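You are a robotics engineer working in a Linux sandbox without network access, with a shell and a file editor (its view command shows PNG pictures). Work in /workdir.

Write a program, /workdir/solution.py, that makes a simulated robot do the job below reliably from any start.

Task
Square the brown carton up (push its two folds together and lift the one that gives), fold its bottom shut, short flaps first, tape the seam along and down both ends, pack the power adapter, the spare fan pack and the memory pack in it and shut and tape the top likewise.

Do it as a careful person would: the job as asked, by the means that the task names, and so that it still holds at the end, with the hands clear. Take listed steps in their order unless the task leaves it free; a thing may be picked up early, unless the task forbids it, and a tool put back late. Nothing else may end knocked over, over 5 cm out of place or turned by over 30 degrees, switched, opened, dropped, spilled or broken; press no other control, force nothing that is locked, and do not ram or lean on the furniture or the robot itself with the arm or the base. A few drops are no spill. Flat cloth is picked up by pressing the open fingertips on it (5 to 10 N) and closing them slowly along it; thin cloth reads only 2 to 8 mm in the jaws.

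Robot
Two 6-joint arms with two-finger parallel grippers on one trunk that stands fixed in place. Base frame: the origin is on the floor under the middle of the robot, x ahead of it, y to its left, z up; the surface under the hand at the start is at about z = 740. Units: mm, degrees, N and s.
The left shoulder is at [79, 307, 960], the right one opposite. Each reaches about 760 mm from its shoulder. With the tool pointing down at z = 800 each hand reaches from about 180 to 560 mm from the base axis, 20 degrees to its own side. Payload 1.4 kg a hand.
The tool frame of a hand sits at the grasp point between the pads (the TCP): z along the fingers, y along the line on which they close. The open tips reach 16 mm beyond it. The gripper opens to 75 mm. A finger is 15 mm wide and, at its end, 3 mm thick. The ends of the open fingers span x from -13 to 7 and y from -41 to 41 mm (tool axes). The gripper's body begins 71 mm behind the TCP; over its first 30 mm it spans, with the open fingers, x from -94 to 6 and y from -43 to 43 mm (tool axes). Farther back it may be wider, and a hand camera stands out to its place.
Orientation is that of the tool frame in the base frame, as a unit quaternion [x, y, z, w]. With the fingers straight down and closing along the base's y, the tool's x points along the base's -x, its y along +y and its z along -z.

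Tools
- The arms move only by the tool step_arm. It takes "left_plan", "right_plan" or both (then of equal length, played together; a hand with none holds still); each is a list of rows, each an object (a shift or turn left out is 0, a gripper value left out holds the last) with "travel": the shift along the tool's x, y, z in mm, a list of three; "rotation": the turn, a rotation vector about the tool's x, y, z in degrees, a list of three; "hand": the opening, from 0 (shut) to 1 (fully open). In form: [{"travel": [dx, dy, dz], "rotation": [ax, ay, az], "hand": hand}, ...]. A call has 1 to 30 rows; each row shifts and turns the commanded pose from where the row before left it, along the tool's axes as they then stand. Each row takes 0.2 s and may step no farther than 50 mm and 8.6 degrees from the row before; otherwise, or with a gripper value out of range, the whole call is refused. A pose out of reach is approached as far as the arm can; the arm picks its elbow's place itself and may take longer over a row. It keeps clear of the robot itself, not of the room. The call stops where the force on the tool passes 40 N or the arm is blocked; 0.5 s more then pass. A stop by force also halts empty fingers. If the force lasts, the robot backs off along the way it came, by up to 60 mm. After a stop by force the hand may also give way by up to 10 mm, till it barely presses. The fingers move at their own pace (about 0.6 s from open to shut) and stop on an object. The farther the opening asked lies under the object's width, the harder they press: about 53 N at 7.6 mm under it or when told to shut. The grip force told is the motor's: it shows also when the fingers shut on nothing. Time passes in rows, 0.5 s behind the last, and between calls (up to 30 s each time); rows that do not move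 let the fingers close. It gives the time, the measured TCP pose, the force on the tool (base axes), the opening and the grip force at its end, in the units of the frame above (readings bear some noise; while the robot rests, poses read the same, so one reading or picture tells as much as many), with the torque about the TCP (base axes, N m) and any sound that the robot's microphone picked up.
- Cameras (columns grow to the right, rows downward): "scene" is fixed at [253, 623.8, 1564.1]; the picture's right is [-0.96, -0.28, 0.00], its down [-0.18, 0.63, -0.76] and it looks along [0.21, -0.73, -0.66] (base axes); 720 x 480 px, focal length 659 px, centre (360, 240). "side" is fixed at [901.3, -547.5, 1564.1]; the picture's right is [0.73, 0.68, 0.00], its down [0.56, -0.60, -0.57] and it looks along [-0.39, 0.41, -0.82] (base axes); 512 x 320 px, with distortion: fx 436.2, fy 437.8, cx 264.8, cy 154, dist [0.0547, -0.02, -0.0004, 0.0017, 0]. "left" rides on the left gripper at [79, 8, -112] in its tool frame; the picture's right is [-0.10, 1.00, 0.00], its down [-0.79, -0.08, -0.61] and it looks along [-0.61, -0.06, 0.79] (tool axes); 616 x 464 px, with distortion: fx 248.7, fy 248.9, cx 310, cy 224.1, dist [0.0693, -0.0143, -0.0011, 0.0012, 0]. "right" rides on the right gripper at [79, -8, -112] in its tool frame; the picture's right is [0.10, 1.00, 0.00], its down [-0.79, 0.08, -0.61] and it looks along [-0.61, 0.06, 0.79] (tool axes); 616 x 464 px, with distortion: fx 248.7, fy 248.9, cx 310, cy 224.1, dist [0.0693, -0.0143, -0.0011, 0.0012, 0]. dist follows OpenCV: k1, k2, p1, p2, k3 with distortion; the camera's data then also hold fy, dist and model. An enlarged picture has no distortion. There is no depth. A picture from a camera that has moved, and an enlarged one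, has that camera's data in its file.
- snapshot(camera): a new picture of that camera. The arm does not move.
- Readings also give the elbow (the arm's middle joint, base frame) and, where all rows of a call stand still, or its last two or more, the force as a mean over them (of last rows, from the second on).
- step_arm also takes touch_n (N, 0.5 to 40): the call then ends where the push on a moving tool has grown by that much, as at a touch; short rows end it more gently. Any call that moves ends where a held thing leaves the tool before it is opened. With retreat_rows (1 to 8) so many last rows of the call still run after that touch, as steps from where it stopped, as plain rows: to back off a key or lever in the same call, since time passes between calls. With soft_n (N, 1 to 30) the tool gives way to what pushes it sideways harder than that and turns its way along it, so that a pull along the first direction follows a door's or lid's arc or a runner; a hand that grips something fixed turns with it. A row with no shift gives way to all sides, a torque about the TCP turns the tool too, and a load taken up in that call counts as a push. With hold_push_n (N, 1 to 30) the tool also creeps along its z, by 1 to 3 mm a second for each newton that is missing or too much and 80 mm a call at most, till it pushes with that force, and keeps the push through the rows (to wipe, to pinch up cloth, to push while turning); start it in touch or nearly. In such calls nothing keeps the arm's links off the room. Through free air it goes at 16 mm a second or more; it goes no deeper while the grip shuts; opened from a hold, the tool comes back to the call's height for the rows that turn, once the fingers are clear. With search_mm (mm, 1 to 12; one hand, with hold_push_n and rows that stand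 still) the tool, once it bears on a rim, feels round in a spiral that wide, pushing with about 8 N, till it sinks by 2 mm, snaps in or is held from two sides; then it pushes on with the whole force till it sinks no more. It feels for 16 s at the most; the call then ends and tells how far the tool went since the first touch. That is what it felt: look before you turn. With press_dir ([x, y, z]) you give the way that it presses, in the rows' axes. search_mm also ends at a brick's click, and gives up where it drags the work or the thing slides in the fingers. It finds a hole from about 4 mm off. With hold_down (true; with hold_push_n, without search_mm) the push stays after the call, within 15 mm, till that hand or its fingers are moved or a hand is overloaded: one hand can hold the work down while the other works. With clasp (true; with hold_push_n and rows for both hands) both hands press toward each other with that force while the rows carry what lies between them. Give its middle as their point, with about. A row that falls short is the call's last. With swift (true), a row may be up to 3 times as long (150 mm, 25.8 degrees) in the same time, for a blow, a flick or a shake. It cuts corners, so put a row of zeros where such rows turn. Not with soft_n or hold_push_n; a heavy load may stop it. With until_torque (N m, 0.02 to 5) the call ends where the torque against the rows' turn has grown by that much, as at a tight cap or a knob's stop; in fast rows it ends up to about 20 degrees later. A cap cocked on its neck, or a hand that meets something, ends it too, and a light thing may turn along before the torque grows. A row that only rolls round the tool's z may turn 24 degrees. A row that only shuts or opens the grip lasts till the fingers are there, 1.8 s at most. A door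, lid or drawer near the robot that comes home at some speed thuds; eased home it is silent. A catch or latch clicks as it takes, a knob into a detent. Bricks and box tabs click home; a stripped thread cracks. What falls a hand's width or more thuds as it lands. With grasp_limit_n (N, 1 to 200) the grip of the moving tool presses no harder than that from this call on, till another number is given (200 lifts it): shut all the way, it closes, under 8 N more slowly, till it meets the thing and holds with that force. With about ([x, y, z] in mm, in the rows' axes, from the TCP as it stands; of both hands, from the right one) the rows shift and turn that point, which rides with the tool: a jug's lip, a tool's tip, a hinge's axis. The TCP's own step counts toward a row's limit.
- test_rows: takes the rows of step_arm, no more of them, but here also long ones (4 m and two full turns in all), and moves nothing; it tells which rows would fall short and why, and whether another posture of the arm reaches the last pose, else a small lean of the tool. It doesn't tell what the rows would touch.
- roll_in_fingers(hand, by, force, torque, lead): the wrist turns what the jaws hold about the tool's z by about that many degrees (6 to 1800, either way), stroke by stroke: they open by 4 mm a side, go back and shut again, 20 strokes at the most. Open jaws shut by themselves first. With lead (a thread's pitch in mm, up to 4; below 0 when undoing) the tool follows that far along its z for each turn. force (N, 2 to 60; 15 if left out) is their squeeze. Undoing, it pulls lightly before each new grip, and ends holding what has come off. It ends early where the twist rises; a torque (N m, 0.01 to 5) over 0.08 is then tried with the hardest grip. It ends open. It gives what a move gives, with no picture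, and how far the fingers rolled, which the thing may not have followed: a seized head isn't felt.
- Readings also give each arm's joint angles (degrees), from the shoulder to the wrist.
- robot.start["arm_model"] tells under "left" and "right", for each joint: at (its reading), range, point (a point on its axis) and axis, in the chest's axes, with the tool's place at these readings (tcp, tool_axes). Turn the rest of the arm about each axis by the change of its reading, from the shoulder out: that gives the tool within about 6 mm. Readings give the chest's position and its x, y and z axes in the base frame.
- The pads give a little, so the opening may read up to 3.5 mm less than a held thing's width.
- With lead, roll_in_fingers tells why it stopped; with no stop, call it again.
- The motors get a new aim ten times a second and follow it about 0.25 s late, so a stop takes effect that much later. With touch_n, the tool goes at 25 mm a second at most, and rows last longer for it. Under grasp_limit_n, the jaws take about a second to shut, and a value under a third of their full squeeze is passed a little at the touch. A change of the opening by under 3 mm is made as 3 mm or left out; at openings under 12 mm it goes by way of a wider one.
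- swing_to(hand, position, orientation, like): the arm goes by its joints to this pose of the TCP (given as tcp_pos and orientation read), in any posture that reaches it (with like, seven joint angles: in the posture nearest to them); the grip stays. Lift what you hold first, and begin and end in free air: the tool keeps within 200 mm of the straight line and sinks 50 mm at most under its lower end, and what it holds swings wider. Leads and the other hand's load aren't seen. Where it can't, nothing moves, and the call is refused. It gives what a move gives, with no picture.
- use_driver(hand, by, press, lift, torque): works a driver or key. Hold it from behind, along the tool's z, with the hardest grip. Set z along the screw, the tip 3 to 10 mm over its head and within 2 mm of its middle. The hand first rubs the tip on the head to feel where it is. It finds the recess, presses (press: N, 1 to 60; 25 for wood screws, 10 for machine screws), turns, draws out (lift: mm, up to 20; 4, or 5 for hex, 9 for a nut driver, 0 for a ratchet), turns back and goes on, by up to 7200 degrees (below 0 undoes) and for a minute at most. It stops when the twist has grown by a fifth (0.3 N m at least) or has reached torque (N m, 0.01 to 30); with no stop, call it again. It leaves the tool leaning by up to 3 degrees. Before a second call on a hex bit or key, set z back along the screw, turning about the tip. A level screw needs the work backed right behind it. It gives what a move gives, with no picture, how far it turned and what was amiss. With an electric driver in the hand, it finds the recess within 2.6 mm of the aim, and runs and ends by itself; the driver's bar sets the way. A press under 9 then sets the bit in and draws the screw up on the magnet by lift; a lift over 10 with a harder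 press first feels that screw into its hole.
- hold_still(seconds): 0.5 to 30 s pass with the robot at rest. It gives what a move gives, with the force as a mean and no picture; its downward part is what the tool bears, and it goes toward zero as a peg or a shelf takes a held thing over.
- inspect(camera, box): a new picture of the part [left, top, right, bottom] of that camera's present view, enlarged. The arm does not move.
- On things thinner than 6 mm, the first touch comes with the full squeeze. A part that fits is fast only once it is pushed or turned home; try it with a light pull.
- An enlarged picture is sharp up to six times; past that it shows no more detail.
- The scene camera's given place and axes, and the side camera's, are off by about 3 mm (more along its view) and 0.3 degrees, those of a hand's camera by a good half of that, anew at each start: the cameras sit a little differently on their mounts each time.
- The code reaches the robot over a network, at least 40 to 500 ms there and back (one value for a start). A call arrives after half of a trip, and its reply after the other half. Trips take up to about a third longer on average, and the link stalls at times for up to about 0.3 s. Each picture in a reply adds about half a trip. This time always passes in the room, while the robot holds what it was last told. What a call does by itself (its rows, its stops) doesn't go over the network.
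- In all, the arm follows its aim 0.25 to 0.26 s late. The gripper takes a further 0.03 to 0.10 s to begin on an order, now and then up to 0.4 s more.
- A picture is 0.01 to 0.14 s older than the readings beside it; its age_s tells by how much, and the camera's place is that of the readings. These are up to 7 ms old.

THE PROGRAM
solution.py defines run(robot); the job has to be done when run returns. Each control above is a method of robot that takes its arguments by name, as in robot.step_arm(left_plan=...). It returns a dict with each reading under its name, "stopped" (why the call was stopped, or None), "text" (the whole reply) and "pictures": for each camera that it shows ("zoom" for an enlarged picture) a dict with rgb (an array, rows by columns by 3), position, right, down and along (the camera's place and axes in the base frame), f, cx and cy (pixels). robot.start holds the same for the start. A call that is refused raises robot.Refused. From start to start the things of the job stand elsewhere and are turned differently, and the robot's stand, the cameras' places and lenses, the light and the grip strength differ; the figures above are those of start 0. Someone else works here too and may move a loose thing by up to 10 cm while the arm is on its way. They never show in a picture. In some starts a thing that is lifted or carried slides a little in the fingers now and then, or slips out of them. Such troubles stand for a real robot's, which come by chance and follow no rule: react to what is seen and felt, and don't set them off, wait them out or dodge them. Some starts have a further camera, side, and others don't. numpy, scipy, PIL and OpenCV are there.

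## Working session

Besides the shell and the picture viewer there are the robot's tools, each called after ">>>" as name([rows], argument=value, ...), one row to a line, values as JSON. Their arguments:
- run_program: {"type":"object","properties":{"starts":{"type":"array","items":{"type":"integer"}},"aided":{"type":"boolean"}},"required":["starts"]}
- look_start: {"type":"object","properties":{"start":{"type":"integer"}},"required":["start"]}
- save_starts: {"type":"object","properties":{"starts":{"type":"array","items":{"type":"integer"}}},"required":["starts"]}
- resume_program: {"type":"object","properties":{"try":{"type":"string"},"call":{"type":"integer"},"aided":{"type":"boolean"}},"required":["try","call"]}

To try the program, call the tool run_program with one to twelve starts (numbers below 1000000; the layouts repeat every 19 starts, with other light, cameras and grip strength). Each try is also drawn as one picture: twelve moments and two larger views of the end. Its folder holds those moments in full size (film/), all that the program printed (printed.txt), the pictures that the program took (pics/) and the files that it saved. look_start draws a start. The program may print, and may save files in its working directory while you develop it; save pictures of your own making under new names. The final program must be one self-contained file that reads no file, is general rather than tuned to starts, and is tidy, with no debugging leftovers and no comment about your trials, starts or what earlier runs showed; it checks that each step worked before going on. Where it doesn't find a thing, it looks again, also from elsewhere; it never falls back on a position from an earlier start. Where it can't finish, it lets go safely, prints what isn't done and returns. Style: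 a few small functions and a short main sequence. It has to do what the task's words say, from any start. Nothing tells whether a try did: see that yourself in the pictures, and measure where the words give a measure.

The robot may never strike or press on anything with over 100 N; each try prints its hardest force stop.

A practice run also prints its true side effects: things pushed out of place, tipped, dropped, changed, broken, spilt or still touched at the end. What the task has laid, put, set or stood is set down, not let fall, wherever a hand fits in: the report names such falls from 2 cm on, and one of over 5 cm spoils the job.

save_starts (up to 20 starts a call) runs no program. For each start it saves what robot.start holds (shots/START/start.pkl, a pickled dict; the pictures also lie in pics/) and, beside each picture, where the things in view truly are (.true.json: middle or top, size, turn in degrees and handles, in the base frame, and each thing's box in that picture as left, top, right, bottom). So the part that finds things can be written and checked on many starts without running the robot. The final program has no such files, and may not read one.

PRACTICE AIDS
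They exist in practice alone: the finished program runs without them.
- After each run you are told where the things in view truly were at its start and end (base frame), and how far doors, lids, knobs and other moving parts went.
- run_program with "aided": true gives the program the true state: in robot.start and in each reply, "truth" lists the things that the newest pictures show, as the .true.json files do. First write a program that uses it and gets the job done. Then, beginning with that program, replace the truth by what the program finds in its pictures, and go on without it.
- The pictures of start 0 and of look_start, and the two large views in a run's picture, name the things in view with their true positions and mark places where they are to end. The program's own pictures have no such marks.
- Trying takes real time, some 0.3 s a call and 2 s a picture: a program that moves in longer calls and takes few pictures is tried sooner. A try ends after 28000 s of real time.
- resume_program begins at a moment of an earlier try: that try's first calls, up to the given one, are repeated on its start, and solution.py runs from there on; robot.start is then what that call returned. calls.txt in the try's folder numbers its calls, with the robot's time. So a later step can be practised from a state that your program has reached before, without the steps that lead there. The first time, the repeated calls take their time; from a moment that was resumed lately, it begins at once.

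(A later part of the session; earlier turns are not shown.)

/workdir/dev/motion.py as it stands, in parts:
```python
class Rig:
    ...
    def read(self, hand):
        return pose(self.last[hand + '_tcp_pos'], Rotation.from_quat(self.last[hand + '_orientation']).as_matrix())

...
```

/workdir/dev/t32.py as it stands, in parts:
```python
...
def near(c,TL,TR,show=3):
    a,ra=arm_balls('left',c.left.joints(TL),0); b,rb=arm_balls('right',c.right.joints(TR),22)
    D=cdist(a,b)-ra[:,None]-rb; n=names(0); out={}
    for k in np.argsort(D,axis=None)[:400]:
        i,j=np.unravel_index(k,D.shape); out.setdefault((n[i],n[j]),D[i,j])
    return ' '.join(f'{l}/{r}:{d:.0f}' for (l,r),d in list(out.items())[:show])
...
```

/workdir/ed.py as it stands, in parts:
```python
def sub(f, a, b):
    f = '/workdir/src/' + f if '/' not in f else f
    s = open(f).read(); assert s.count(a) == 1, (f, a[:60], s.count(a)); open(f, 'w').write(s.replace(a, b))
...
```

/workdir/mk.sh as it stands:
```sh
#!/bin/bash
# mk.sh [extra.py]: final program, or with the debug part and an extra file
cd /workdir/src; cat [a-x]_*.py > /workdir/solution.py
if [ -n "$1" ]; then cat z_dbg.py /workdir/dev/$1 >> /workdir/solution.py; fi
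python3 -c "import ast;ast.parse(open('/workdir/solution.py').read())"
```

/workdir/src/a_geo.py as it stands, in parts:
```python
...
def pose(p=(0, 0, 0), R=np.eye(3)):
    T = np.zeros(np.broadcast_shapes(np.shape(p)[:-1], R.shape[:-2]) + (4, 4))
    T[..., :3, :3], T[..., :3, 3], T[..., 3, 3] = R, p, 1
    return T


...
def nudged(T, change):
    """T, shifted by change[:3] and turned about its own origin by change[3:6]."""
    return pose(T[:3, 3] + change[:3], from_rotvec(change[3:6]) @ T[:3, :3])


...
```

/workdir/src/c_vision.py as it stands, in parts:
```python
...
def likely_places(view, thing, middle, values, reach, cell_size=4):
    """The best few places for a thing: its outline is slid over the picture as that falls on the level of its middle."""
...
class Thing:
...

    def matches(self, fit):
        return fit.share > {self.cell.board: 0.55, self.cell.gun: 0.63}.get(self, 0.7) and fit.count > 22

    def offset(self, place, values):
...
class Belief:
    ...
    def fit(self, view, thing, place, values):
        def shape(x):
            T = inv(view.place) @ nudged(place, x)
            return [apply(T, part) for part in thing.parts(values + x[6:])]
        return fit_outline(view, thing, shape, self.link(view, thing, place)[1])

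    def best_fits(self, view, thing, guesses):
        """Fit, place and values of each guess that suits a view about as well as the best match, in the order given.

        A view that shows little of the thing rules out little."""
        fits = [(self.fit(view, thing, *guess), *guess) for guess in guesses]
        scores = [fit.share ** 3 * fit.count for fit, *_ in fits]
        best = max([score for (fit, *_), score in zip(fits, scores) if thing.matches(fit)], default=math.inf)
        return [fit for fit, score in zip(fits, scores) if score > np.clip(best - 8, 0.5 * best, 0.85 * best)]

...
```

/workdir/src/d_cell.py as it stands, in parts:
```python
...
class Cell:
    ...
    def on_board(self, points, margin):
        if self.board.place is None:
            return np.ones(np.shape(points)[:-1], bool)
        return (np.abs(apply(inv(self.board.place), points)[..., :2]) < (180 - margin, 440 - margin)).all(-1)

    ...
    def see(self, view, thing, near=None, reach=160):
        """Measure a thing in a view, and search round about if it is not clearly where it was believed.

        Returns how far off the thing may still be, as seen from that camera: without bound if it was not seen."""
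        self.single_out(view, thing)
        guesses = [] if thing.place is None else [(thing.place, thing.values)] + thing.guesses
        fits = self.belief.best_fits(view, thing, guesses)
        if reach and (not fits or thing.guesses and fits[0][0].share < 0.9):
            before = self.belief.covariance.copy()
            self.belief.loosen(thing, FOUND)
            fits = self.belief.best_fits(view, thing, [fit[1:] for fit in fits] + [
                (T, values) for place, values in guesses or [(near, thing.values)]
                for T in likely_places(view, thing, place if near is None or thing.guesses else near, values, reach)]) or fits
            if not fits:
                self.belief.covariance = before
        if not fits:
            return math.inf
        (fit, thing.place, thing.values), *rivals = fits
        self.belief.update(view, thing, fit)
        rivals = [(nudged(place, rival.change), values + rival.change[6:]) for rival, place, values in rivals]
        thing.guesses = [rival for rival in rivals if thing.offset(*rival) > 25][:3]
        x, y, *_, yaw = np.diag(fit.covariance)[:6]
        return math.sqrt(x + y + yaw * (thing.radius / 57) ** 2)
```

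View /workdir/v/a.png

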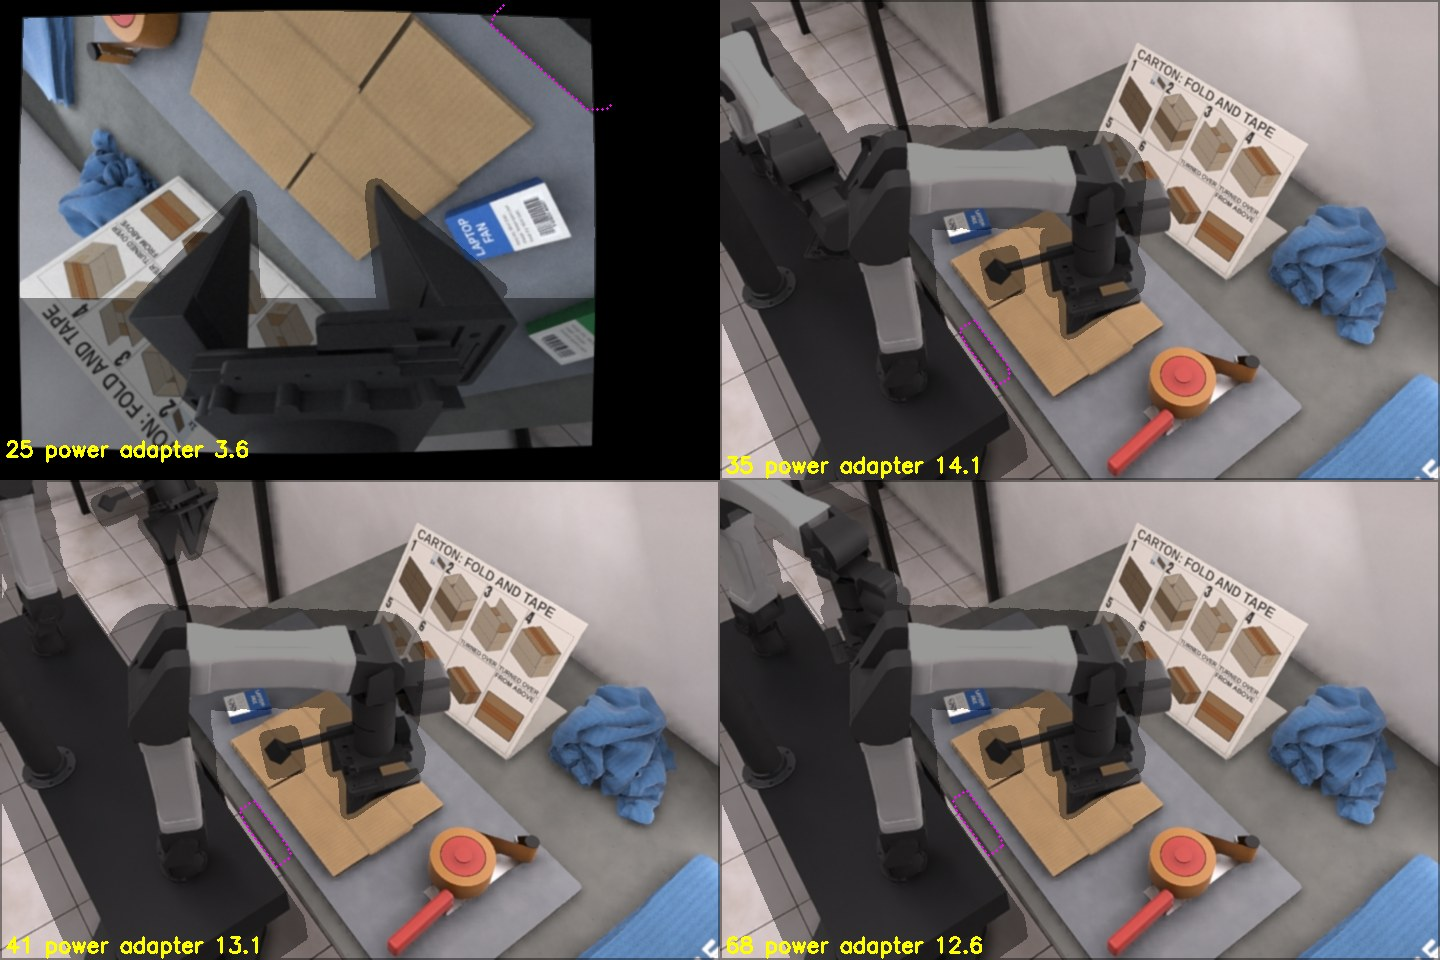

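```bash
cd /workdir && cat ed.py && grep -n -i -B6 -A3 "out of reach" runs/117_start169/log.txt | cut -c1-330 | head -80; cat src/b_rig.py
```

```text
def sub(f, a, b):
    f = '/workdir/src/' + f if '/' not in f else f
    s = open(f).read(); assert s.count(a) == 1, (f, a[:60], s.count(a)); open(f, 'w').write(s.replace(a, b))
def func(f, name, text, indent=''):
    """Replace a whole def."""
    import re
    f = '/workdir/src/' + f
    L = open(f).read().split('\n')
    i = [k for k, l in enumerate(L) if l.startswith(f'{indent}def {name}(')]; assert len(i) == 1, (name, i); i = i[0]
    j = i + 1
    while j < len(L) and (L[j] == '' or L[j].startswith(indent + ' ')): j += 1
    while L[j - 1] == '': j -= 1
    L[i:j] = text.strip('\n').split('\n') if text.strip() else []
    open(f, 'w').write(re.sub(r'\n{4,}', '\n\n\n', '\n'.join(L)))
89-[116] l 280,-25,-142 F0,-7,2 w75 | 380,-230,753 y90 t0 88,0,0,?,0
90-[117] l 284,-53,-135 F2,0,2 w75 | 380,-230,753 y90 t0 88,0,0,?,0
91-see76 left fan pack NO
92-see77 left fan pack NO
93-see78 scene fan pack NO
94-see79 left fan pack 1.00/67 d2.6 err 2,1,-1 -4.4
95:      [127] left hand out of reach, approached as far as the arm can: row 9 (row 9: the arm would meet the robot's body; short by 6.0 mm and 2.0 degrees)
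96:TROUBLE a move was stopped: out of reach < go approach take park make_room
97:PRINT Trouble: a move was stopped: out of reach.
98-[128] l 263,-170,169 F0,1,1 w60 | 380,-230,753 y90 t0 88,0,0,0,0
99-[129] r -171,-304,89 F1,1,0 w75 | 380,-230,753 y90 t0 88,0,0,0,0
100-see80 left carton 0.99/159 d2.3 err 1,1,2,0 T 88,0,0,0,0 E 88,1,0,0,0
--
112-MOVED spare fan pack 510,47,791 -> 498,39,776 in move call 150 151
113-[151] l 250,-56,-99 F0,0,1 w51 | 
114-see83 left fan pack 0.81/67 d1.5 err 4,3,-15 -0.2
115-see84 scene power adapter NO
116-see85 left power adapter NO
117-see86 left power adapter 0.90/52 d2.0 err -334,-57,6 17.9
118:      [161] left hand out of reach, approached as far as the arm can: row 11 (row 11: the arm would meet the robot's body; short by 8.0 mm and 0.0 degrees)
119:TROUBLE a move was stopped: out of reach < go approach take park make_room
120:PRINT Trouble: a move was stopped: out of reach.
121-[162] l 267,-172,178 F-1,-1,-2 w59 | 
122-[163] r -170,-304,90 F-1,-1,-2 w75 | 
123-see87 left carton NO


# ---------------------------------------------------------------- moving

class Arm:
    """One arm. Its poses are true ones: the errors of its readings, as far as the pictures have shown them, are taken off.

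    The errors are the offsets of its joints (6), the lean (2) and shift (3) of its foot, and the seat of its camera (6)."""

    SPREAD = (0.6, 0.7, 0.6, 2.5, 1.2, 2.5, 0.4, 0.5, 3, 3, 3, 1.5, 1.5, 1.5, 0.2, 0.2, 0.2)
    PLAY = np.r_[0.15, 0.15, 0.15, 0.3, 0.3, 0.6, np.zeros(11)]

    def __init__(self, cell, name):
        self.cell, self.name = cell, name
        self.errors = np.r_[0, 1.0, 0.4, 0, 0, 0, 0, -1.1, np.zeros(9)]
        self.foot = self.foot_for(self.errors)
        self.held, self.hold, self.source, self.pressing = None, None, None, False
        self.was_told(self.reading)

    def foot_for(self, errors):
        home, lean = pose((340, 280 * SIDE[self.name], 960), DOWN), pose(R=from_rotvec((errors[6], errors[7], 0)))
        bent = lean @ link_frames(self.name, joints_for(self.name, home) + errors[:6])[-1]
        return pose(errors[8:11] + home[:3, 3] - bent[:3, 3]) @ lean

    def correct(self, change):
        self.errors = self.errors + change
        self.foot = self.foot_for(self.errors)

    def camera(self, given, errors):
        """True pose of the hand's camera, from the one given with its picture."""
        tool = self.foot_for(errors) @ link_frames(self.name, self.q + errors[:6])[-1]
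        return tool @ nudged(inv(self.reading) @ given, errors[11:])

    def joints(self, T):
        return joints_for(self.name, inv(self.foot) @ T) - self.errors[:6]

    def tool(self, q):
        return self.foot @ link_frames(self.name, q + self.errors[:6])[-1]

    @property
    def reading(self):
        last = self.cell.last
        return pose(last[self.name + '_tcp_pos'], Rotation.from_quat(last[self.name + '_orientation']).as_matrix())

    @property
    def q(self):
        return joints_for(self.name, self.reading)

    @property
    def place(self):
        return self.tool(self.q)

    @property
    def aim(self):
        return self.tool(self.order)

    @property
    def tip(self):
        return apply(self.place, (0, 0, 16))

    @property
    def width(self):
        return self.cell.last[self.name + '_gripper_width']

    @property
    def force(self):
        return np.array(self.cell.last[self.name + '_wrist_force'])

    @property
    def other(self):
        return self.cell.arms[OTHER[self.name]]

    def give(self, q, force, point):
        """How far the soft joints give way to a force at a point of the tool."""
        at = apply(link_frames(self.name, q)[-1], point)
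        return np.degrees(joint_torques(self.name, q, at, np.asarray(force, float)) / STIFFNESS)

    def sag(self, q):
        if self.held is None:
            return np.zeros(6)
        return self.give(q, -self.held.weight * Z, apply(inv(self.hold), self.held.middle))

    def pushing(self, T, force, point=(0, 0, 0)):
        """The aim with which the tool, held up at T, pushes with this force."""
        q = self.joints(T)
        return self.tool(q + self.give(q, force, point))

    def was_told(self, T):
        """Note the aim that the robot has for this arm, in terms of its readings."""
        q = joints_for(self.name, T)
        self.sent, self.order = T, q + self.sag(q)

    def aims(self, path):
        """The poses to tell the robot for a path of joint angles, beginning with the one that it has."""
        return np.array([self.sent] + [link_frames(self.name, q - self.sag(q))[-1] for q in path])

    def move(self, *poses, width=None, **options):
        self.cell.move({self: poses}, widths={self: width}, **options)

    def stay(self, rows=3, width=None, **options):
        self.cell.play({self: np.tile(self.order, (rows, 1))}, {self: width}, **options)

    def go(self, T, width=None):
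        """Go to T by a free way."""
        self.cell.play({self: paced(self, route(self, self.joints(T)))}, {self: width})

    def anchor(self):
        """Tell the robot the noted aim outright. As rows only tell steps, an error in that aim would last and grow with the way."""
        robot = self.cell.robot
        with contextlib.suppress(robot.Refused):
            self.cell.last = robot.swing_to(hand=self.name, position=self.sent[:3, 3].tolist(), like=self.cell.last[self.name + '_joint angles'],
                                            orientation=Rotation.from_matrix(self.sent[:3, :3]).as_quat().tolist())

    def hold_down(self, force):
        self.pressing = True
        self.stay(15, hold_push_n=force, press_dir=(self.reading[:3, :3].T @ -Z).tolist(), hold_down=True)

    def lift_off(self, *poses):
        """Leave a hold_down. The robot has shifted the aim by itself; the force tells by how much."""
        wrench = np.r_[self.force, 1000 * np.array(self.cell.last[self.name + '_torque'])]
        bend = np.degrees(joint_torques(self.name, self.q, self.reading[:3, 3], wrench[:3], wrench[3:]) / STIFFNESS)
        self.was_told(link_frames(self.name, self.q - bend)[-1])
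        self.pressing = False
        self.move(*poses)
        self.was_told(self.reading)

    def carry(self, thing, hold=None):
        """Take up a load, or none. What the robot was told stays as it is, so that the next move eases the weight on or off."""
        self.held, self.hold = thing, hold
        self.was_told(self.sent)

    def lose_hold(self):
        """What the hand held has slipped out. It is believed to lie below, till it is looked for."""
        thing = self.held
        thing.fall(self.place @ inv(self.hold))
        thing.fallen = True
        self.carry(None)
        raise Trouble(f'the {thing.name} slipped out of the {self.name} hand')

    def balls(self, q, width=None):
        load = np.zeros((0, 3)) if self.held is None else apply(inv(self.hold), self.held.skin())
        middles, radii = arm_balls(self.name, q + self.errors[:6], self.width if width is None else width, load)
        return apply(self.foot, middles), radii

    def clearance(self, q, width=None, boxes=None):
        """Least distance from things, from the other arm and from its own upper arm, at these joint angles."""
        middles, radii = self.balls(q, width)
        others, their_radii = self.other.balls(self.other.q)
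        gaps = [box_gap(middles, box) for box in (self.cell.obstacles() if boxes is None else boxes)]
        gaps.append((cdist(middles.reshape(-1, 3), others) - their_radii - 15).min(1).reshape(middles.shape[:-1]))
        for name, angles, top, radius in ((self.name, q, 150, 52), (self.other.name, self.other.q, 250, 72)):
            upper = apply(link_frames(name, angles)[0], [(0, 0, z) for z in range(-50, top + 1, 50)])
            gaps.append(np.linalg.norm(middles[..., None, :] - upper[..., None, :, :], axis=-1).min(-1) - radius)
        return (np.min(gaps, 0) - radii).min(-1)

    def eased(self, T, point=(0, 0, 16), margin=12.0):
        """T, turned about a point of the tool as little as the reach asks."""
        if joint_margin(self.joints(T)) >= margin:
            return T
        choices = pose(apply(T, point), from_rotvec(NUDGES) @ T[:3, :3]) @ pose(-np.asarray(point, float))
        return choices[np.argmin(np.linalg.norm(NUDGES, axis=1) + 10 * np.maximum(margin - joint_margin(self.joints(choices)), 0))]


def route(arm, goal):
    """Corners of a way through the joint angles that keeps clear of things; an A* search that tests its edges late."""
    ends = np.array([arm.order, goal])
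    lifted = [backed(raised(T, up), back) for T in arm.tool(ends) for up, back in ((60, 0), (130, 0), (0, 70), (70, 70))]
    dice = arm.cell.dice
    spots = ends[0] + dice.random((500, 1)) * (goal - ends[0]) + dice.normal(size=(500, 6)) * (20, 25, 30, 30, 25, 30)
    spots = np.vstack([arm.joints(np.array(lifted)), spots])
    spots = spots[joint_margin(spots) > 3]
    boxes = arm.cell.obstacles()
    spots = np.vstack([ends, spots[arm.clearance(spots, boxes=boxes) > 30][:70]])
    length, end_gaps = cdist(spots * LEVERS, spots * LEVERS), arm.clearance(ends, boxes=boxes)

    def lack(a, b):
        q = np.linspace(spots[a], spots[b], int(length[a, b] / 15) + 2)
        needed = np.minimum(28, (end_gaps - 2 + 0.15 * cdist(q * LEVERS, ends * LEVERS)).min(1))
        return np.maximum(needed - arm.clearance(q, boxes=boxes), 0).max()

    queue, done = [(0.0, 0.0, (0,), True)], set()
    while True:
        _, cost, way, tested = heapq.heappop(queue)
        if way[-1] in done:
            continue
        if not tested:
            cost += 40 * lack(*way[-2:])
            heapq.heappush(queue, (cost + length[way[-1], 1], cost, way, True))
        elif way[-1] != 1:
            done.add(way[-1])
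            for k, leg in enumerate(length[way[-1]] + 20):
                heapq.heappush(queue, (cost + leg + length[k, 1], cost + leg, way + (k,), False))
        elif max(map(lack, way, way[1:])) > 20:
            raise Trouble(f'the {arm.name} hand has no free way')
        else:
            return spots[list(way)]


def paced(arm, corners):
    """Joint angles, row by row, along a way, with a short halt at each corner."""
    path = []
    for a, b in zip(corners, corners[1:]):
        share = np.linspace(0, 1, 40)
        T = arm.tool(a + share[:, None] * (b - a))
        rows = np.r_[0, np.cumsum(rows_between(T[:-1], T[1:], *((32, 7) if arm.held is None else (20, 4.5))))]
        path += [a + s * (b - a) for s in np.interp(np.linspace(0, rows[-1], int(rows[-1]) + 2)[1:], rows, share)] + [b]


def rows_between(A, B, step, turn):
    gap = inv(A) @ B
    return np.maximum(np.linalg.norm(gap[..., :3, 3], axis=-1) / step, np.linalg.norm(rotvec(gap[..., :3, :3]), axis=-1) / turn)


def plan_for(aims, width):
    rows = [{'travel': step[:3, 3].tolist(), 'rotation': rotvec(step[:3, :3]).tolist()} for step in inv(aims[:-1]) @ aims[1:]]
    if width is not None:
        rows[0]['hand'] = float(np.clip(width / 75, 0, 1))
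    return rows
```

```bash
cd /workdir && sed -n 60,125p runs/117_start169/log.txt | cut -c1-260; sed -n '120,130p;158,164p' runs/117_start169/calls.txt | cut -c1-300; cat src/a_geo.py
```

```text
see58 left board 0.98/119 d2.8 err 1,0,4 0.0
see59 left carton 1.00/149 d1.5 at [ 380.2 -229.6  754.4] [88.  1. -0.  0.  0. -0.  0. -0. -0.]
see60 left board 1.00/162 d2.7 err 1,0,4 -0.0
see61 left carton 0.85/140 d1.1 err 0,0,2,0 T 88,0,0,0,0 E 88,1,0,0,0
see62 left board 0.76/80 d2.5 err 1,0,4 -0.0
see63 left carton 0.99/170 d1.3 err 0,0,2,0 T 88,0,0,0,0 E 88,1,0,0,0
see64 left board 0.98/149 d2.6 err 1,0,4 -0.0
see65 left fan pack 1.00/46 d1.9 err 0,0,0 0.2
see66 left power adapter NO
see67 left power adapter NO
see68 scene power adapter 0.71/34 d12.6 err -315,-333,8 18.2
see69 left power adapter NO
see70 left power adapter NO
see71 scene power adapter 0.71/34 d12.4 err -315,-334,8 18.3
see72 left power adapter 1.00/26 d5.1 err -332,-66,10 18.1
see73 left memory pack 1.00/78 d1.2 err 0,4,0 0.3
STATE err 0,0,2,0 T 88,0,0,0,0 E 88,1,0,0,0
CHECKPOINT surveyed 103 t 221.8
see74 scene fan pack NO
see75 left fan pack 0.99/115 d0.8 err 0,1,0 0.3
[107] l 237,-41,39 F-1,0,-2 w75 | 380,-230,753 y90 t0 88,0,0,0,0
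[108] l 236,-3,40 F2,0,1 w75 | 380,-230,753 y90 t0 88,0,0,0,0
[109] l 238,-1,40 F1,0,0 w55 | 380,-230,753 y90 t0 88,0,0,0,0
[110] l 238,-12,40 F0,1,0 w55 | 380,-230,753 y90 t0 88,0,0,0,0
[111] l 238,-56,41 F-1,1,0 w55 | 380,-230,753 y90 t0 88,0,0,0,0
[113] l 281,-32,-139 F-1,-6,-2 w55 | 380,-230,753 y90 t0 88,0,0,?,0
[114] l 282,-31,-139 F-1,-10,0 w55 | 380,-230,753 y90 t0 88,0,0,?,0
[115] l 282,-31,-140 F0,-10,-1 w55 | 380,-230,753 y90 t0 88,0,0,?,0
MOVED spare fan pack 511,52,791 -> 504,27,776 in stay call 115 116
[116] l 280,-25,-142 F0,-7,2 w75 | 380,-230,753 y90 t0 88,0,0,?,0
[117] l 284,-53,-135 F2,0,2 w75 | 380,-230,753 y90 t0 88,0,0,?,0
see76 left fan pack NO
see77 left fan pack NO
see78 scene fan pack NO
see79 left fan pack 1.00/67 d2.6 err 2,1,-1 -4.4
      [127] left hand out of reach, approached as far as the arm can: row 9 (row 9: the arm would meet the robot's body; short by 6.0 mm and 2.0 degrees)
TROUBLE a move was stopped: out of reach < go approach take park make_room
PRINT Trouble: a move was stopped: out of reach.
[128] l 263,-170,169 F0,1,1 w60 | 380,-230,753 y90 t0 88,0,0,0,0
[129] r -171,-304,89 F1,1,0 w75 | 380,-230,753 y90 t0 88,0,0,0,0
see80 left carton 0.99/159 d2.3 err 1,1,2,0 T 88,0,0,0,0 E 88,1,0,0,0
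see81 scene fan pack NO
see82 left fan pack 1.00/95 d1.6 err 2,3,0 -4.2
[141] l 253,-73,-136 F-1,0,-1 w54 | 
[142] l 252,-33,-135 F2,-1,2 w54 | 
[143] l 254,-31,-136 F0,-1,0 w25 | 
[144] l 254,-42,-136 F1,1,0 w25 | 
[145] l 254,-85,-136 F0,3,1 w25 | 
[147] l 275,-57,-143 F-3,-2,-2 w25 | 
[148] l 277,-55,-145 F0,-4,2 w25 | 
[149] l 277,-54,-145 F2,-5,2 w25 | 
[150] l 274,-33,-141 F0,0,0 w51 | 
MOVED spare fan pack 510,47,791 -> 498,39,776 in move call 150 151
[151] l 250,-56,-99 F0,0,1 w51 | 
see83 left fan pack 0.81/67 d1.5 err 4,3,-15 -0.2
see84 scene power adapter NO
see85 left power adapter NO
see86 left power adapter 0.90/52 d2.0 err -334,-57,6 17.9
      [161] left hand out of reach, approached as far as the arm can: row 11 (row 11: the arm would meet the robot's body; short by 8.0 mm and 0.0 degrees)
TROUBLE a move was stopped: out of reach < go approach take park make_room
PRINT Trouble: a move was stopped: out of reach.
[162] l 267,-172,178 F-1,-1,-2 w59 | 
[163] r -170,-304,90 F-1,-1,-2 w75 | 
see87 left carton NO
see88 left carton 0.99/140 d3.9 err 2,1,2,0 T 88,0,0,0,0 E 88,1,0,0,0
see89 scene carton 0.98/104 d2.2 err 1,1,2,0 T 88,0,0,0,0 E 88,1,0,0,0
120 254.4 s step_arm
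121 254.6 s snapshot
122 261.5 s step_arm
123 261.7 s snapshot
124 262.3 s snapshot
125 264.8 s step_arm
126 265.0 s snapshot
127 269.2 s step_arm
128 271.5 s step_arm
129 273.6 s step_arm
130 278.6 s step_arm
158 327.6 s snapshot
159 331.2 s step_arm
160 331.4 s snapshot
161 334.6 s step_arm
162 336.9 s step_arm
163 339.3 s step_arm
164 344.3 s step_arm
"""Squares a flat carton up, shuts and tapes its bottom, packs three things in it, and shuts and tapes its top.

Lengths are in mm, angles in degrees, forces in N. A pose is a 4 x 4 matrix in the base frame.
The carton's frame has X along the seam toward the robot's left, Y toward the front wall and Z toward the flaps in work.
"""
import collections
import contextlib
import heapq
import itertools
import math
import re

import cv2
import numpy as np
from scipy.spatial.distance import cdist
from scipy.spatial.transform import Rotation


class Trouble(Exception):
    """A step did not work."""


# ---------------------------------------------------------------- geometry

X, Y, Z = np.eye(3)
CORNERS = np.array(list(itertools.product((-1.0, 1.0), repeat=3)))


def sin(degrees):
    return np.sin(np.radians(degrees))


def cos(degrees):
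    return np.cos(np.radians(degrees))


def angle(y, x):
    return np.degrees(np.arctan2(y, x))


def unit(v):
    return np.asarray(v, float) / np.linalg.norm(v)


def rot(axis, degrees):
    """Rotation about an axis; a stack of them for an array of angles."""
    K = np.cross(np.eye(3), unit(axis))
    a = np.asarray(degrees, float)[..., None, None]
    return np.eye(3) + sin(a) * K + (1 - cos(a)) * (K @ K)


def rotvec(R):
    return Rotation.from_matrix(R).as_rotvec(degrees=True)


def from_rotvec(v):
    return Rotation.from_rotvec(np.array(v, float), degrees=True).as_matrix()


def pose(p=(0, 0, 0), R=np.eye(3)):
    T = np.zeros(np.broadcast_shapes(np.shape(p)[:-1], R.shape[:-2]) + (4, 4))
    T[..., :3, :3], T[..., :3, 3], T[..., 3, 3] = R, p, 1
    return T


def flat_pose(x, y, z, yaw):
    return pose(np.stack(np.broadcast_arrays(x, y, z), -1), rot(Z, yaw))


def heading(T):
    return angle(T[1, 0], T[0, 0])


def raised(T, height):
    return pose((0, 0, height)) @ T


def backed(T, distance):
    """A tool pose, drawn back along the fingers."""
    return T @ pose((0, 0, -distance))


def inv(T):
    return np.linalg.inv(T)


def apply(T, points):
    points = np.asarray(points, float)
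    if points.ndim == 1:
        return T[..., :3, :3] @ points + T[..., :3, 3]
    return points @ np.swapaxes(T[..., :3, :3], -1, -2) + T[..., None, :3, 3]


def between(A, B, t):
    return pose(A[:3, 3] + t * (B[:3, 3] - A[:3, 3]), A[:3, :3] @ from_rotvec(t * rotvec(A[:3, :3].T @ B[:3, :3])))


def nudged(T, change):
    """T, shifted by change[:3] and turned about its own origin by change[3:6]."""
    return pose(T[:3, 3] + change[:3], from_rotvec(change[3:6]) @ T[:3, :3])


def nudge_between(A, B):
    return np.r_[B[:3, 3] - A[:3, 3], rotvec(B[:3, :3] @ A[:3, :3].T)]


def aim(z, x):
    """Tool axes with the fingers along z and the camera's side as near to x as may be."""
    z = unit(z)
    x = unit(np.asarray(x, float) - z * np.dot(x, z))
    return np.column_stack([x, np.cross(z, x), z])


def tip_at(p, R):
    """Tool pose that puts the finger tips at p."""
    return backed(pose(p, R), 16)


def block(low, high):
    return np.where(CORNERS < 0, low, high).astype(float)


def drum(x, y, radius, low, high, sides=24):
    a = np.arange(sides) * 360 / sides
    return np.array([(x + radius * cos(b), y + radius * sin(b), z) for b in a for z in (low, high)])


def lattice(xs, ys, z):
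    return np.stack(np.meshgrid(xs, ys, z), -1)[:, :, 0]


def box_around(T, points):
    """The box with the axes of T that holds these points of T's frame: its pose and half its size."""
    low, high = np.min(points, 0), np.max(points, 0)
    return T @ pose((low + high) / 2), (high - low) / 2


def box_gap(points, box):
    """Distance of points from a box, below zero inside it."""
    d = np.abs(apply(inv(box[0]), points)) - box[1]
    return np.linalg.norm(np.maximum(d, 0), axis=-1) + np.minimum(d.max(-1), 0)


# ---------------------------------------------------------------- the arms

SIDE = {'left': 1.0, 'right': -1.0}
OTHER = {'left': 'right', 'right': 'left'}
LIMITS = np.array([[-148, 173], [-88, 118], [24, 175], [-88, 88], [2, 178], [-118, 118]], float)
STIFFNESS = np.array([80e3, 80e3, 80e3, 10e3, 10e3, 10e3])
LEVERS = np.array([7, 7, 6, 4, 3, 2])
NUDGES = np.array(list(itertools.product(range(-60, 61, 5), range(-60, 61, 5), range(-60, 61, 10))))
DOWN = aim(-Z, -X)
BEAM = block((-130, -480, 780), (160, 480, 850))
POLE = block((-110, -45, 780), (-15, 45, 1700))


def mount(hand):
    return np.array([60, 300 * SIDE[hand], 960])


def link_frames(hand, q):
    """Frames of the arm's links, from the shoulder to the tool, at joint angles q."""
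    s, q = -SIDE[hand], np.moveaxis(q, -1, 0)
    T, frames = pose(mount(hand), rot(Z, s * q[0])), []
    for shift, axis, turn in (((20, 0, 0), Y, q[1]), ((0, 0, 264), Y, q[2]), ((-60, 0, 245), Y, q[3]),
                              ((0, 0, 74), X, s * (q[4] - 90)), ((0, 0, 35.3), Z, s * q[5]), ((44, 0, 131), Z, 0)):
        T = T @ pose(shift, rot(axis, turn))
        frames.append(T)
    return frames


def joints_for(hand, T):
    """Elbow-up joint angles for tool poses. Beyond the arm's length the elbow's angle falls below its limit."""
    s = -SIDE[hand]
    w = np.moveaxis(apply(T, (-44, 0, -166.3)) - mount(hand), -1, 0)
    yaw = angle(w[1], w[0])
    R = rot(Z, -yaw) @ T[..., :3, :3]
    swing = -np.degrees(np.arcsin(np.clip(R[..., 1, 2], -1, 1)))
    pitch = (angle(R[..., 0, 2], R[..., 2, 2]) + 45) % 360 - 45
    r, z = np.hypot(w[0], w[1]) - 20 - 74 * sin(pitch), w[2] - 74 * cos(pitch)
    upper, fore = 264.0, math.hypot(60, 245)
    reach = (r * r + z * z - upper ** 2 - fore ** 2) / (2 * upper * fore)
    bend = np.degrees(np.arccos(np.clip(reach, -1, 1))) - 100 * np.maximum(reach - 1, 0)
    shoulder = angle(r, z) - angle(fore * sin(bend), upper + fore * cos(bend))
    elbow = bend + angle(60, 245)
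    return np.stack([s * yaw, shoulder, elbow, pitch - shoulder - elbow, s * swing + 90, s * angle(R[..., 1, 0], R[..., 1, 1])], -1)


def joint_margin(q):
    return np.minimum(q - LIMITS[:, 0], LIMITS[:, 1] - q).min(-1)


def joint_torques(hand, q, point, force, torque=0.0):
    """Torques (N mm) at the joints from a force at a point of the tool."""
    s, f = -SIDE[hand], link_frames(hand, q)
    axes = [s * Z, f[0][:3, 1], f[1][:3, 1], f[2][:3, 1], s * f[3][:3, 0], s * f[4][:3, 2]]
    origins = [mount(hand)] + [T[:3, 3] for T in f[:5]]
    return np.array([a @ (np.cross(point - o, force) + torque) for a, o in zip(axes, origins)])


def hand_parts(hand, width):
    """Corners of the convex parts of a hand in its tool frame: the fingers, the body and the camera."""
    w = width / 2
    finger = np.array([(-4, w, 16), (4, w, 16), (-4, w + 3, 16), (4, w + 3, 16), (-16, w, -5), (-16, w + 6, -5), (6, w + 8, -5),
                       (-45, w + 8, -30), (6, w + 15, -30), (-84, w, -64), (-84, w + 12, -64), (6, w, -64), (6, w + 26, -62)])
    camera = np.array([79, 8 * SIDE[hand], -112]) + 17 * CORNERS
    return [finger, finger * (1, -1, 1), block((-94, -48, -101), (6, 48, -66)), camera]


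def arm_balls(hand, q, width, load=np.zeros((0, 3))):
    """Middles and radii of balls that cover the arm from the elbow on, with what the hand holds."""
    f = link_frames(hand, q)
    skin = np.vstack(hand_parts(hand, width) + [load, [(-44, y, z) for y in (-48, 48) for z in (-66, -101)], [(-94, 0, -85), (35, 0, -120)]])
    groups = ((f[5], skin, 0), (f[5], [(-44, 0, -125), (-44, 0, -165)], 38), (f[2], [(0, 0, 74), (0, 0, 37), (0, 0, 0)], 48),
              (f[1], [(-60, 0, z) for z in range(0, 220, 50)], 42))
    return np.concatenate([apply(T, p) for T, p, _ in groups], -2), np.concatenate([[r] * len(p) for _, p, r in groups])
```

```bash
cd /workdir && python3 - <<'E'
exec(open('ed.py').read())
sub('c_vision.py','''    def matches(self, fit):
        return fit.share > {self.cell.board: 0.55, self.cell.gun: 0.63}.get(self, 0.7) and fit.count > 22
''','''    def matches(self, fit, place):
        """Whether enough of the outline is seen. A pack off the board needs more, as the table's edges mislead."""
        if self in self.cell.packs and not self.cell.on_board(nudged(place, fit.change)[:3, 3], 0):
            return fit.share > 0.8 and fit.count > 60
        return fit.share > {self.cell.board: 0.55, self.cell.gun: 0.63}.get(self, 0.7) and fit.count > 22
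''')
sub('c_vision.py','''for (fit, *_), score in zip(fits, scores) if thing.matches(fit)]''','''for (fit, place, _), score in zip(fits, scores) if thing.matches(fit, place)]''')
sub('d_cell.py','''            fits = self.belief.best_fits(view, thing, [fit[1:] for fit in fits] + [
                (T, values) for place, values in guesses or [(near, thing.values)]
                for T in likely_places(view, thing, place if near is None or thing.guesses else near, values, reach)]) or fits
''','''            if near is not None:
                guesses = [(pose((*near[:2, 3], T[2, 3]), T[:3, :3]), values) for T, values in guesses] if thing.guesses else [(near, thing.values)]
            found = [(T, values) for place, values in guesses for T in likely_places(view, thing, place, values, reach)]
            fits = self.belief.best_fits(view, thing, [fit[1:] for fit in fits] + found) or fits
''')
E
grep -n "matches" src/*.py dev/*.py | grep -v "dev/solution" | head; cat dev/lib.py | head -40; ./mk.sh; OMP_NUM_THREADS=1 python3 dev/replay.py 117_start169 25 35 38 41 42 68 69 70 71 72 86
```

```text
src/c_vision.py:266:    def matches(self, fit, place):
src/c_vision.py:384:        best = max([score for (fit, place, _), score in zip(fits, scores) if thing.matches(fit, place)], default=math.inf)
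dev/vis.py:93:    Returns x, its covariance, the share of the outline that matches and the number of matching points."""
import glob
for _f in sorted(glob.glob('/workdir/src/[a-x]_*.py')): exec(compile(open(_f).read(),_f,'exec'))
import pickle,json,time
from PIL import Image
np.set_printoptions(precision=1, suppress=True, linewidth=220)
def load(f):
    f=glob.glob(f)[0] if '*' in f else f
    return pickle.load(open(f,'rb'))
def save(im,f='/workdir/v/a.png'): Image.fromarray(np.asarray(im).astype(np.uint8)).save(f)
def sheet(ims,cols=3,scale=1,f='/workdir/v/a.png'):
    ims=[cv2.resize(i,(int(616*scale),int(464*scale)),interpolation=cv2.INTER_AREA) for i in ims]
    ims+=[0*ims[0]]*(-len(ims)%cols); save(np.vstack([np.hstack(ims[k:k+cols]) for k in range(0,len(ims),cols)]),f)
def things(s):
    d={}
    for k in (s%19,s%19+19):
        for f in glob.glob(f'/workdir/shots/{k}/pics/*.true.json'):
            for t in json.load(open(f))['things']: d.setdefault(t['name'],t)
    return d
class Fake:
    def __init__(s,start): s.start=start
def overlay(v,things,text=''):
    im=(v.rgb*(0.55+0.45*v.inside[...,None])).astype(np.uint8).copy()
    for t in things:
        if t.place is None: continue
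        parts=[apply(inv(v.place)@t.place,p) for p in t.parts()]
        e,s,n=outline(v,parts,3)
        for p in outline_pixels(v,parts,e,s): im[int(round(p[1])),int(round(p[0]))]=(255,0,255)
    cv2.putText(im,text,(5,im.shape[0]-8),0,0.7,(255,255,0),2)
    return im
FLAT_R=np.array([[0,0,-1.],[1,0,0],[0,-1,0]])
s025 power adapter [(np.float64(0.22), 5), (np.float64(0.93), 38), (np.float64(0.24), 4), (np.float64(0.93), 38)] inf unknown
s035 power adapter [(np.float64(0.6), 9), (np.float64(0.62), 10), (np.float64(0.41), 9), (np.float64(0.57), 16), (np.float64(0.62), 16), (np.float64(0.62), 15), (np.float64(0.73), 36), (np.float64(0.73), 35), (np.float64(0.71), 35), (np.float64(0.72), 36)] inf err -314,-164,0 17.9
s038 power adapter [(np.float64(0.53), 17), (np.float64(0.73), 36), (np.float64(0.55), 16), (np.float64(0.6), 15), (np.float64(0.54), 15), (np.float64(0.68), 15), (np.float64(0.73), 35), (np.float64(0.73), 36), (np.float64(0.7), 33), (np.float64(0.7), 30)] inf err -314,-359,0 18.4
s041 power adapter [(np.float64(0.73), 36), (np.float64(0.73), 35), (np.float64(0.7), 33), (np.float64(0.67), 30), (np.float64(0.59), 10), (np.float64(0.27), 6), (np.float64(0.3), 8), (np.float64(0.45), 10), (np.float64(0.59), 10), (np.float64(0.27), 6), (np.float64(0.3), 8), (np.float64(0.45), 10), (np.float64(0.65), 11), (np.float64(0.45), 9), (np.float64(0.3), 8), (np.float64(0.45), 10), (np.float64(0.65), 11), (np.float64(0.43), 9), (np.float64(0.3), 8), (np.float64(0.45), 10)] inf err -315,-360,8 18.4
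s042 power adapter [(np.float64(0.34), 16), (np.float64(0.28), 16), (np.float64(0.3), 19), (np.float64(0.29), 19), (np.float64(0.22), 10), (np.float64(0.44), 12), (np.float64(0.2), 9), (np.float64(0.59), 20), (np.float64(0.22), 10), (np.float64(0.44), 12), (np.float64(0.22), 10), (np.float64(0.62), 21), (np.float64(0.22), 10), (np.float64(0.18), 7), (np.float64(0.39), 11), (np.float64(0.62), 21), (np.float64(0.22), 10), (np.float64(0.18), 7), (np.float64(0.43), 12), (np.float64(0.62), 21)] inf err -315,-360,8 18.5
s068 power adapter [(0.0, 0), (0.0, 0), (np.float64(0.29), 5), (np.float64(0.24), 5), (np.float64(0.62), 15), (np.float64(0.15), 4), (np.float64(0.61), 11), (np.float64(0.39), 7), (np.float64(0.71), 34), (np.float64(0.69), 34)] inf err -328,-28,0 15.2
s069 power adapter [(np.float64(0.24), 16), (np.float64(0.0), 0), (np.float64(0.14), 14), (np.float64(0.08), 6), (np.float64(0.16), 18), (np.float64(0.04), 3), (np.float64(0.08), 8), (np.float64(0.05), 4), (np.float64(0.05), 4), (np.float64(0.14), 16)] inf err -315,-333,8 18.2
s070 power adapter [(np.float64(0.4), 29), (np.float64(0.41), 29), (np.float64(0.21), 9), (np.float64(0.11), 6), (np.float64(0.35), 24), (np.float64(0.05), 2), (np.float64(0.35), 17), (np.float64(0.25), 15), (np.float64(0.23), 14), (np.float64(0.23), 11)] inf err -315,-333,0 18.2
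s071 power adapter [(np.float64(0.52), 16), (np.float64(0.71), 34), (np.float64(0.59), 13), (np.float64(0.53), 16), (np.float64(0.22), 5), (np.float64(0.55), 17), (np.float64(0.71), 35), (np.float64(0.73), 36), (np.float64(0.72), 36), (np.float64(0.73), 37)] inf err -315,-333,0 18.2
s072 power adapter [(0.0, 0), (0.0, 0), (0.0, 0), (0.0, 0), (np.float64(0.84), 57), (np.float64(0.31), 10), (np.float64(0.82), 56), (np.float64(1.0), 26), (np.float64(0.84), 57), (np.float64(0.28), 9), (np.float64(0.81), 55), (np.float64(1.0), 26), (np.float64(0.84), 57), (np.float64(0.32), 10), (np.float64(0.31), 20), (np.float64(1.0), 26), (np.float64(0.84), 57), (np.float64(0.29), 9), (np.float64(0.82), 56), (np.float64(1.0), 26)] 3.3 err -2,0,10 -2.5
s086 power adapter [(np.float64(0.9), 52), (np.float64(0.12), 11), (np.float64(0.13), 11), (np.float64(0.15), 14), (np.float64(0.22), 15)] inf err -331,-65,10 18.2
```

```bash
cd /workdir && python3 - <<'E'
exec(open('ed.py').read())
sub('c_vision.py','''    def matches(self, fit, place):
        """Whether enough of the outline is seen. A pack off the board needs more, as the table's edges mislead."""
        if self in self.cell.packs and not self.cell.on_board(nudged(place, fit.change)[:3, 3], 0):
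            return fit.share > 0.8 and fit.count > 60
        return fit.share > {self.cell.board: 0.55, self.cell.gun: 0.63}.get(self, 0.7) and fit.count > 22
''','''    def matches(self, fit):
        return fit.share > {self.cell.board: 0.55, self.cell.gun: 0.63}.get(self, 0.7) and fit.count > 22

    def credible(self, fit, place):
        """Off the board, where the table's edges mislead, a pack only counts if it is seen clearly."""
        return self not in self.cell.packs or self.cell.on_board(nudged(place, fit.change)[:3, 3], 0) or fit.share > 0.8 and fit.count > 60
''')
sub('c_vision.py','''for (fit, place, _), score in zip(fits, scores) if thing.matches(fit, place)]''','''for (fit, *_), score in zip(fits, scores) if thing.matches(fit)]''')
sub('c_vision.py','''        scores = [fit.share ** 3 * fit.count for fit, *_ in fits]
''','''        fits = [(fit, place, values) for fit, place, values in fits if thing.credible(fit, place)]
        scores = [fit.share ** 3 * fit.count for fit, *_ in fits]
''')
E
./mk.sh; OMP_NUM_THREADS=1 python3 dev/replay.py 117_start169 25 72 86 122 124 | sed 's/np.float64//g' | cut -c1-60,300-; head -30 dev/t30.py; cat dev/x2.py; cat rep.sh
```

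```text
s025 power adapter [((0.22), 5), ((0.93), 38), ((0.24), 4), 
s072 power adapter [(0.0, 0), (0.0, 0), (0.0, 0), (0.0, 0), 
s086 power adapter [((0.9), 52), ((0.12), 11), ((0.13), 11),
s122 power adapter [((0.39), 34), ((0.68), 53), ((0.25), 17)
s124 power adapter [(0.0, 0), (0.0, 0), ((0.21), 4), ((0.24)
"""t30.py mode n0 n1: random dry runs. mode p: fallen packs; c: strayed carton"""
import sys; args=sys.argv[1:]; sys.argv=['x']
exec(open('/workdir/dev/t9.py').read().split('_parking=parking')[0])
tape_shows=lambda a:True; check_hold=lambda a:True
Arm.lift_off=lambda s,*p:(setattr(s,'pressing',False),s.move(*p))
_put=put
def put(arm,place,width,away=raised):
    if arm.held is not arm.cell.gun: arm.cell.notes+=f' [{arm.name[0]} {place[0,3]:.0f},{place[1,3]:.0f} r{angle(place[2,1],place[2,2]):.0f}]'
    _put(arm,place,width,away)
def packs(k,r,c):
    make_room(c); c.carton.values=np.r_[0,np.zeros(4),np.full(4,90.)]; c.carton.place=nudged(station(c),np.r_[r.normal(0,8,2),0,0,0,r.normal(0,2)]); c.notes=''
    name=list(BERTHS)[r.integers(3)]; p,=[p for p in c.packs if p.name==name]; c.packs=[q for q in c.packs if list(BERTHS).index(q.name)>=list(BERTHS).index(name)]
    while True:
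        t=r.uniform(0,0.6); xy=(1-t)*p.place[:2,3]+t*c.carton.place[:2,3]+r.normal(0,30,2)
        P=lying_at(p,*xy,heading(p.place)+r.normal(0,40),p.RESTS[int(r.random()<0.4)])
        if min(box_gap(apply(P,np.vstack([p.skin(),p.skin()*(0,1,1)])),b).min() for b in c.obstacles(but=[p])[1:])>1: break
    p.place=P; p.fallen=True; loc=apply(inv(c.carton.place),P[:3,3])
    c.notes=f'{name[:3]} {P[0,3]:.0f},{P[1,3]:.0f} y{heading(P):.0f} r{roll_of(P)} in carton {loc[0]:.0f},{loc[1]:.0f} gap {room_round(p,P[None])[0]:.0f}'
    lies=[False]; global lies_inside; lies_inside=lambda p:box_gap(p.place[:3,3],c.carton.box())<-10
    pack_in(c,name)
def carton(k,r,c):
    make_room(c); fl=r.integers(2); c.carton.values=np.r_[r.normal(0,1.5),np.zeros(4),np.full(4,90.*fl)]
    w=r.uniform(0,360); far=r.choice([34,34,80]); d=np.r_[far*cos(w),far*sin(w),0,0,0,r.uniform(-1,1)*(6.9 if far<35 else 25)]
    c.carton.place=nudged(station(c),d); c.notes=f'floored{fl} stray {d[[0,1,5]].round()}'
    if fl:
        for n in BERTHS: pack_in(c,n)
    shut_flaps(c); tape(c)
    if not fl: turn_over(c)
def one(k):
    r=np.random.default_rng(k); s=k%19; c=ideal_cell(s); c.notes=''; t0=time.time(); survey(c)

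def doing(cell, step, *a):
    if not attempt(cell, step, *a): raise RuntimeError('gave up')
    log('STATE', against_truth(cell.carton))
LABELS = 'surveyed room standing shut taped turned pack1 pack2 packed shut2 taped2'.split()
def run(robot):
    steps(begin(robot), *[(n, lambda c, s=s: doing(c, *s[1:])) for n, s in zip(LABELS, STEPS)], ('home', lambda c: doing(c, return_gun)), ('end', withdraw))
#!/bin/bash
# rep.sh [run]: short report of all tries of a run
cd /workdir; r=${1:-$(ls runs | tail -1 | cut -d_ -f1)}
for d in runs/${r}_start*; do echo "== ${d#runs/} $(grep CHECKPOINT $d/log.txt | tail -1) | $(grep STATE $d/log.txt | tail -1)"
grep -E "TROUBLE|MOVED|Error|CHECKPOINT" $d/log.txt | awk '/CHECKPOINT/{c=$2;next}{print "   after " c ": " $0}' | cut -c1-190 | uniq -c | head -${N:-5}; done
```

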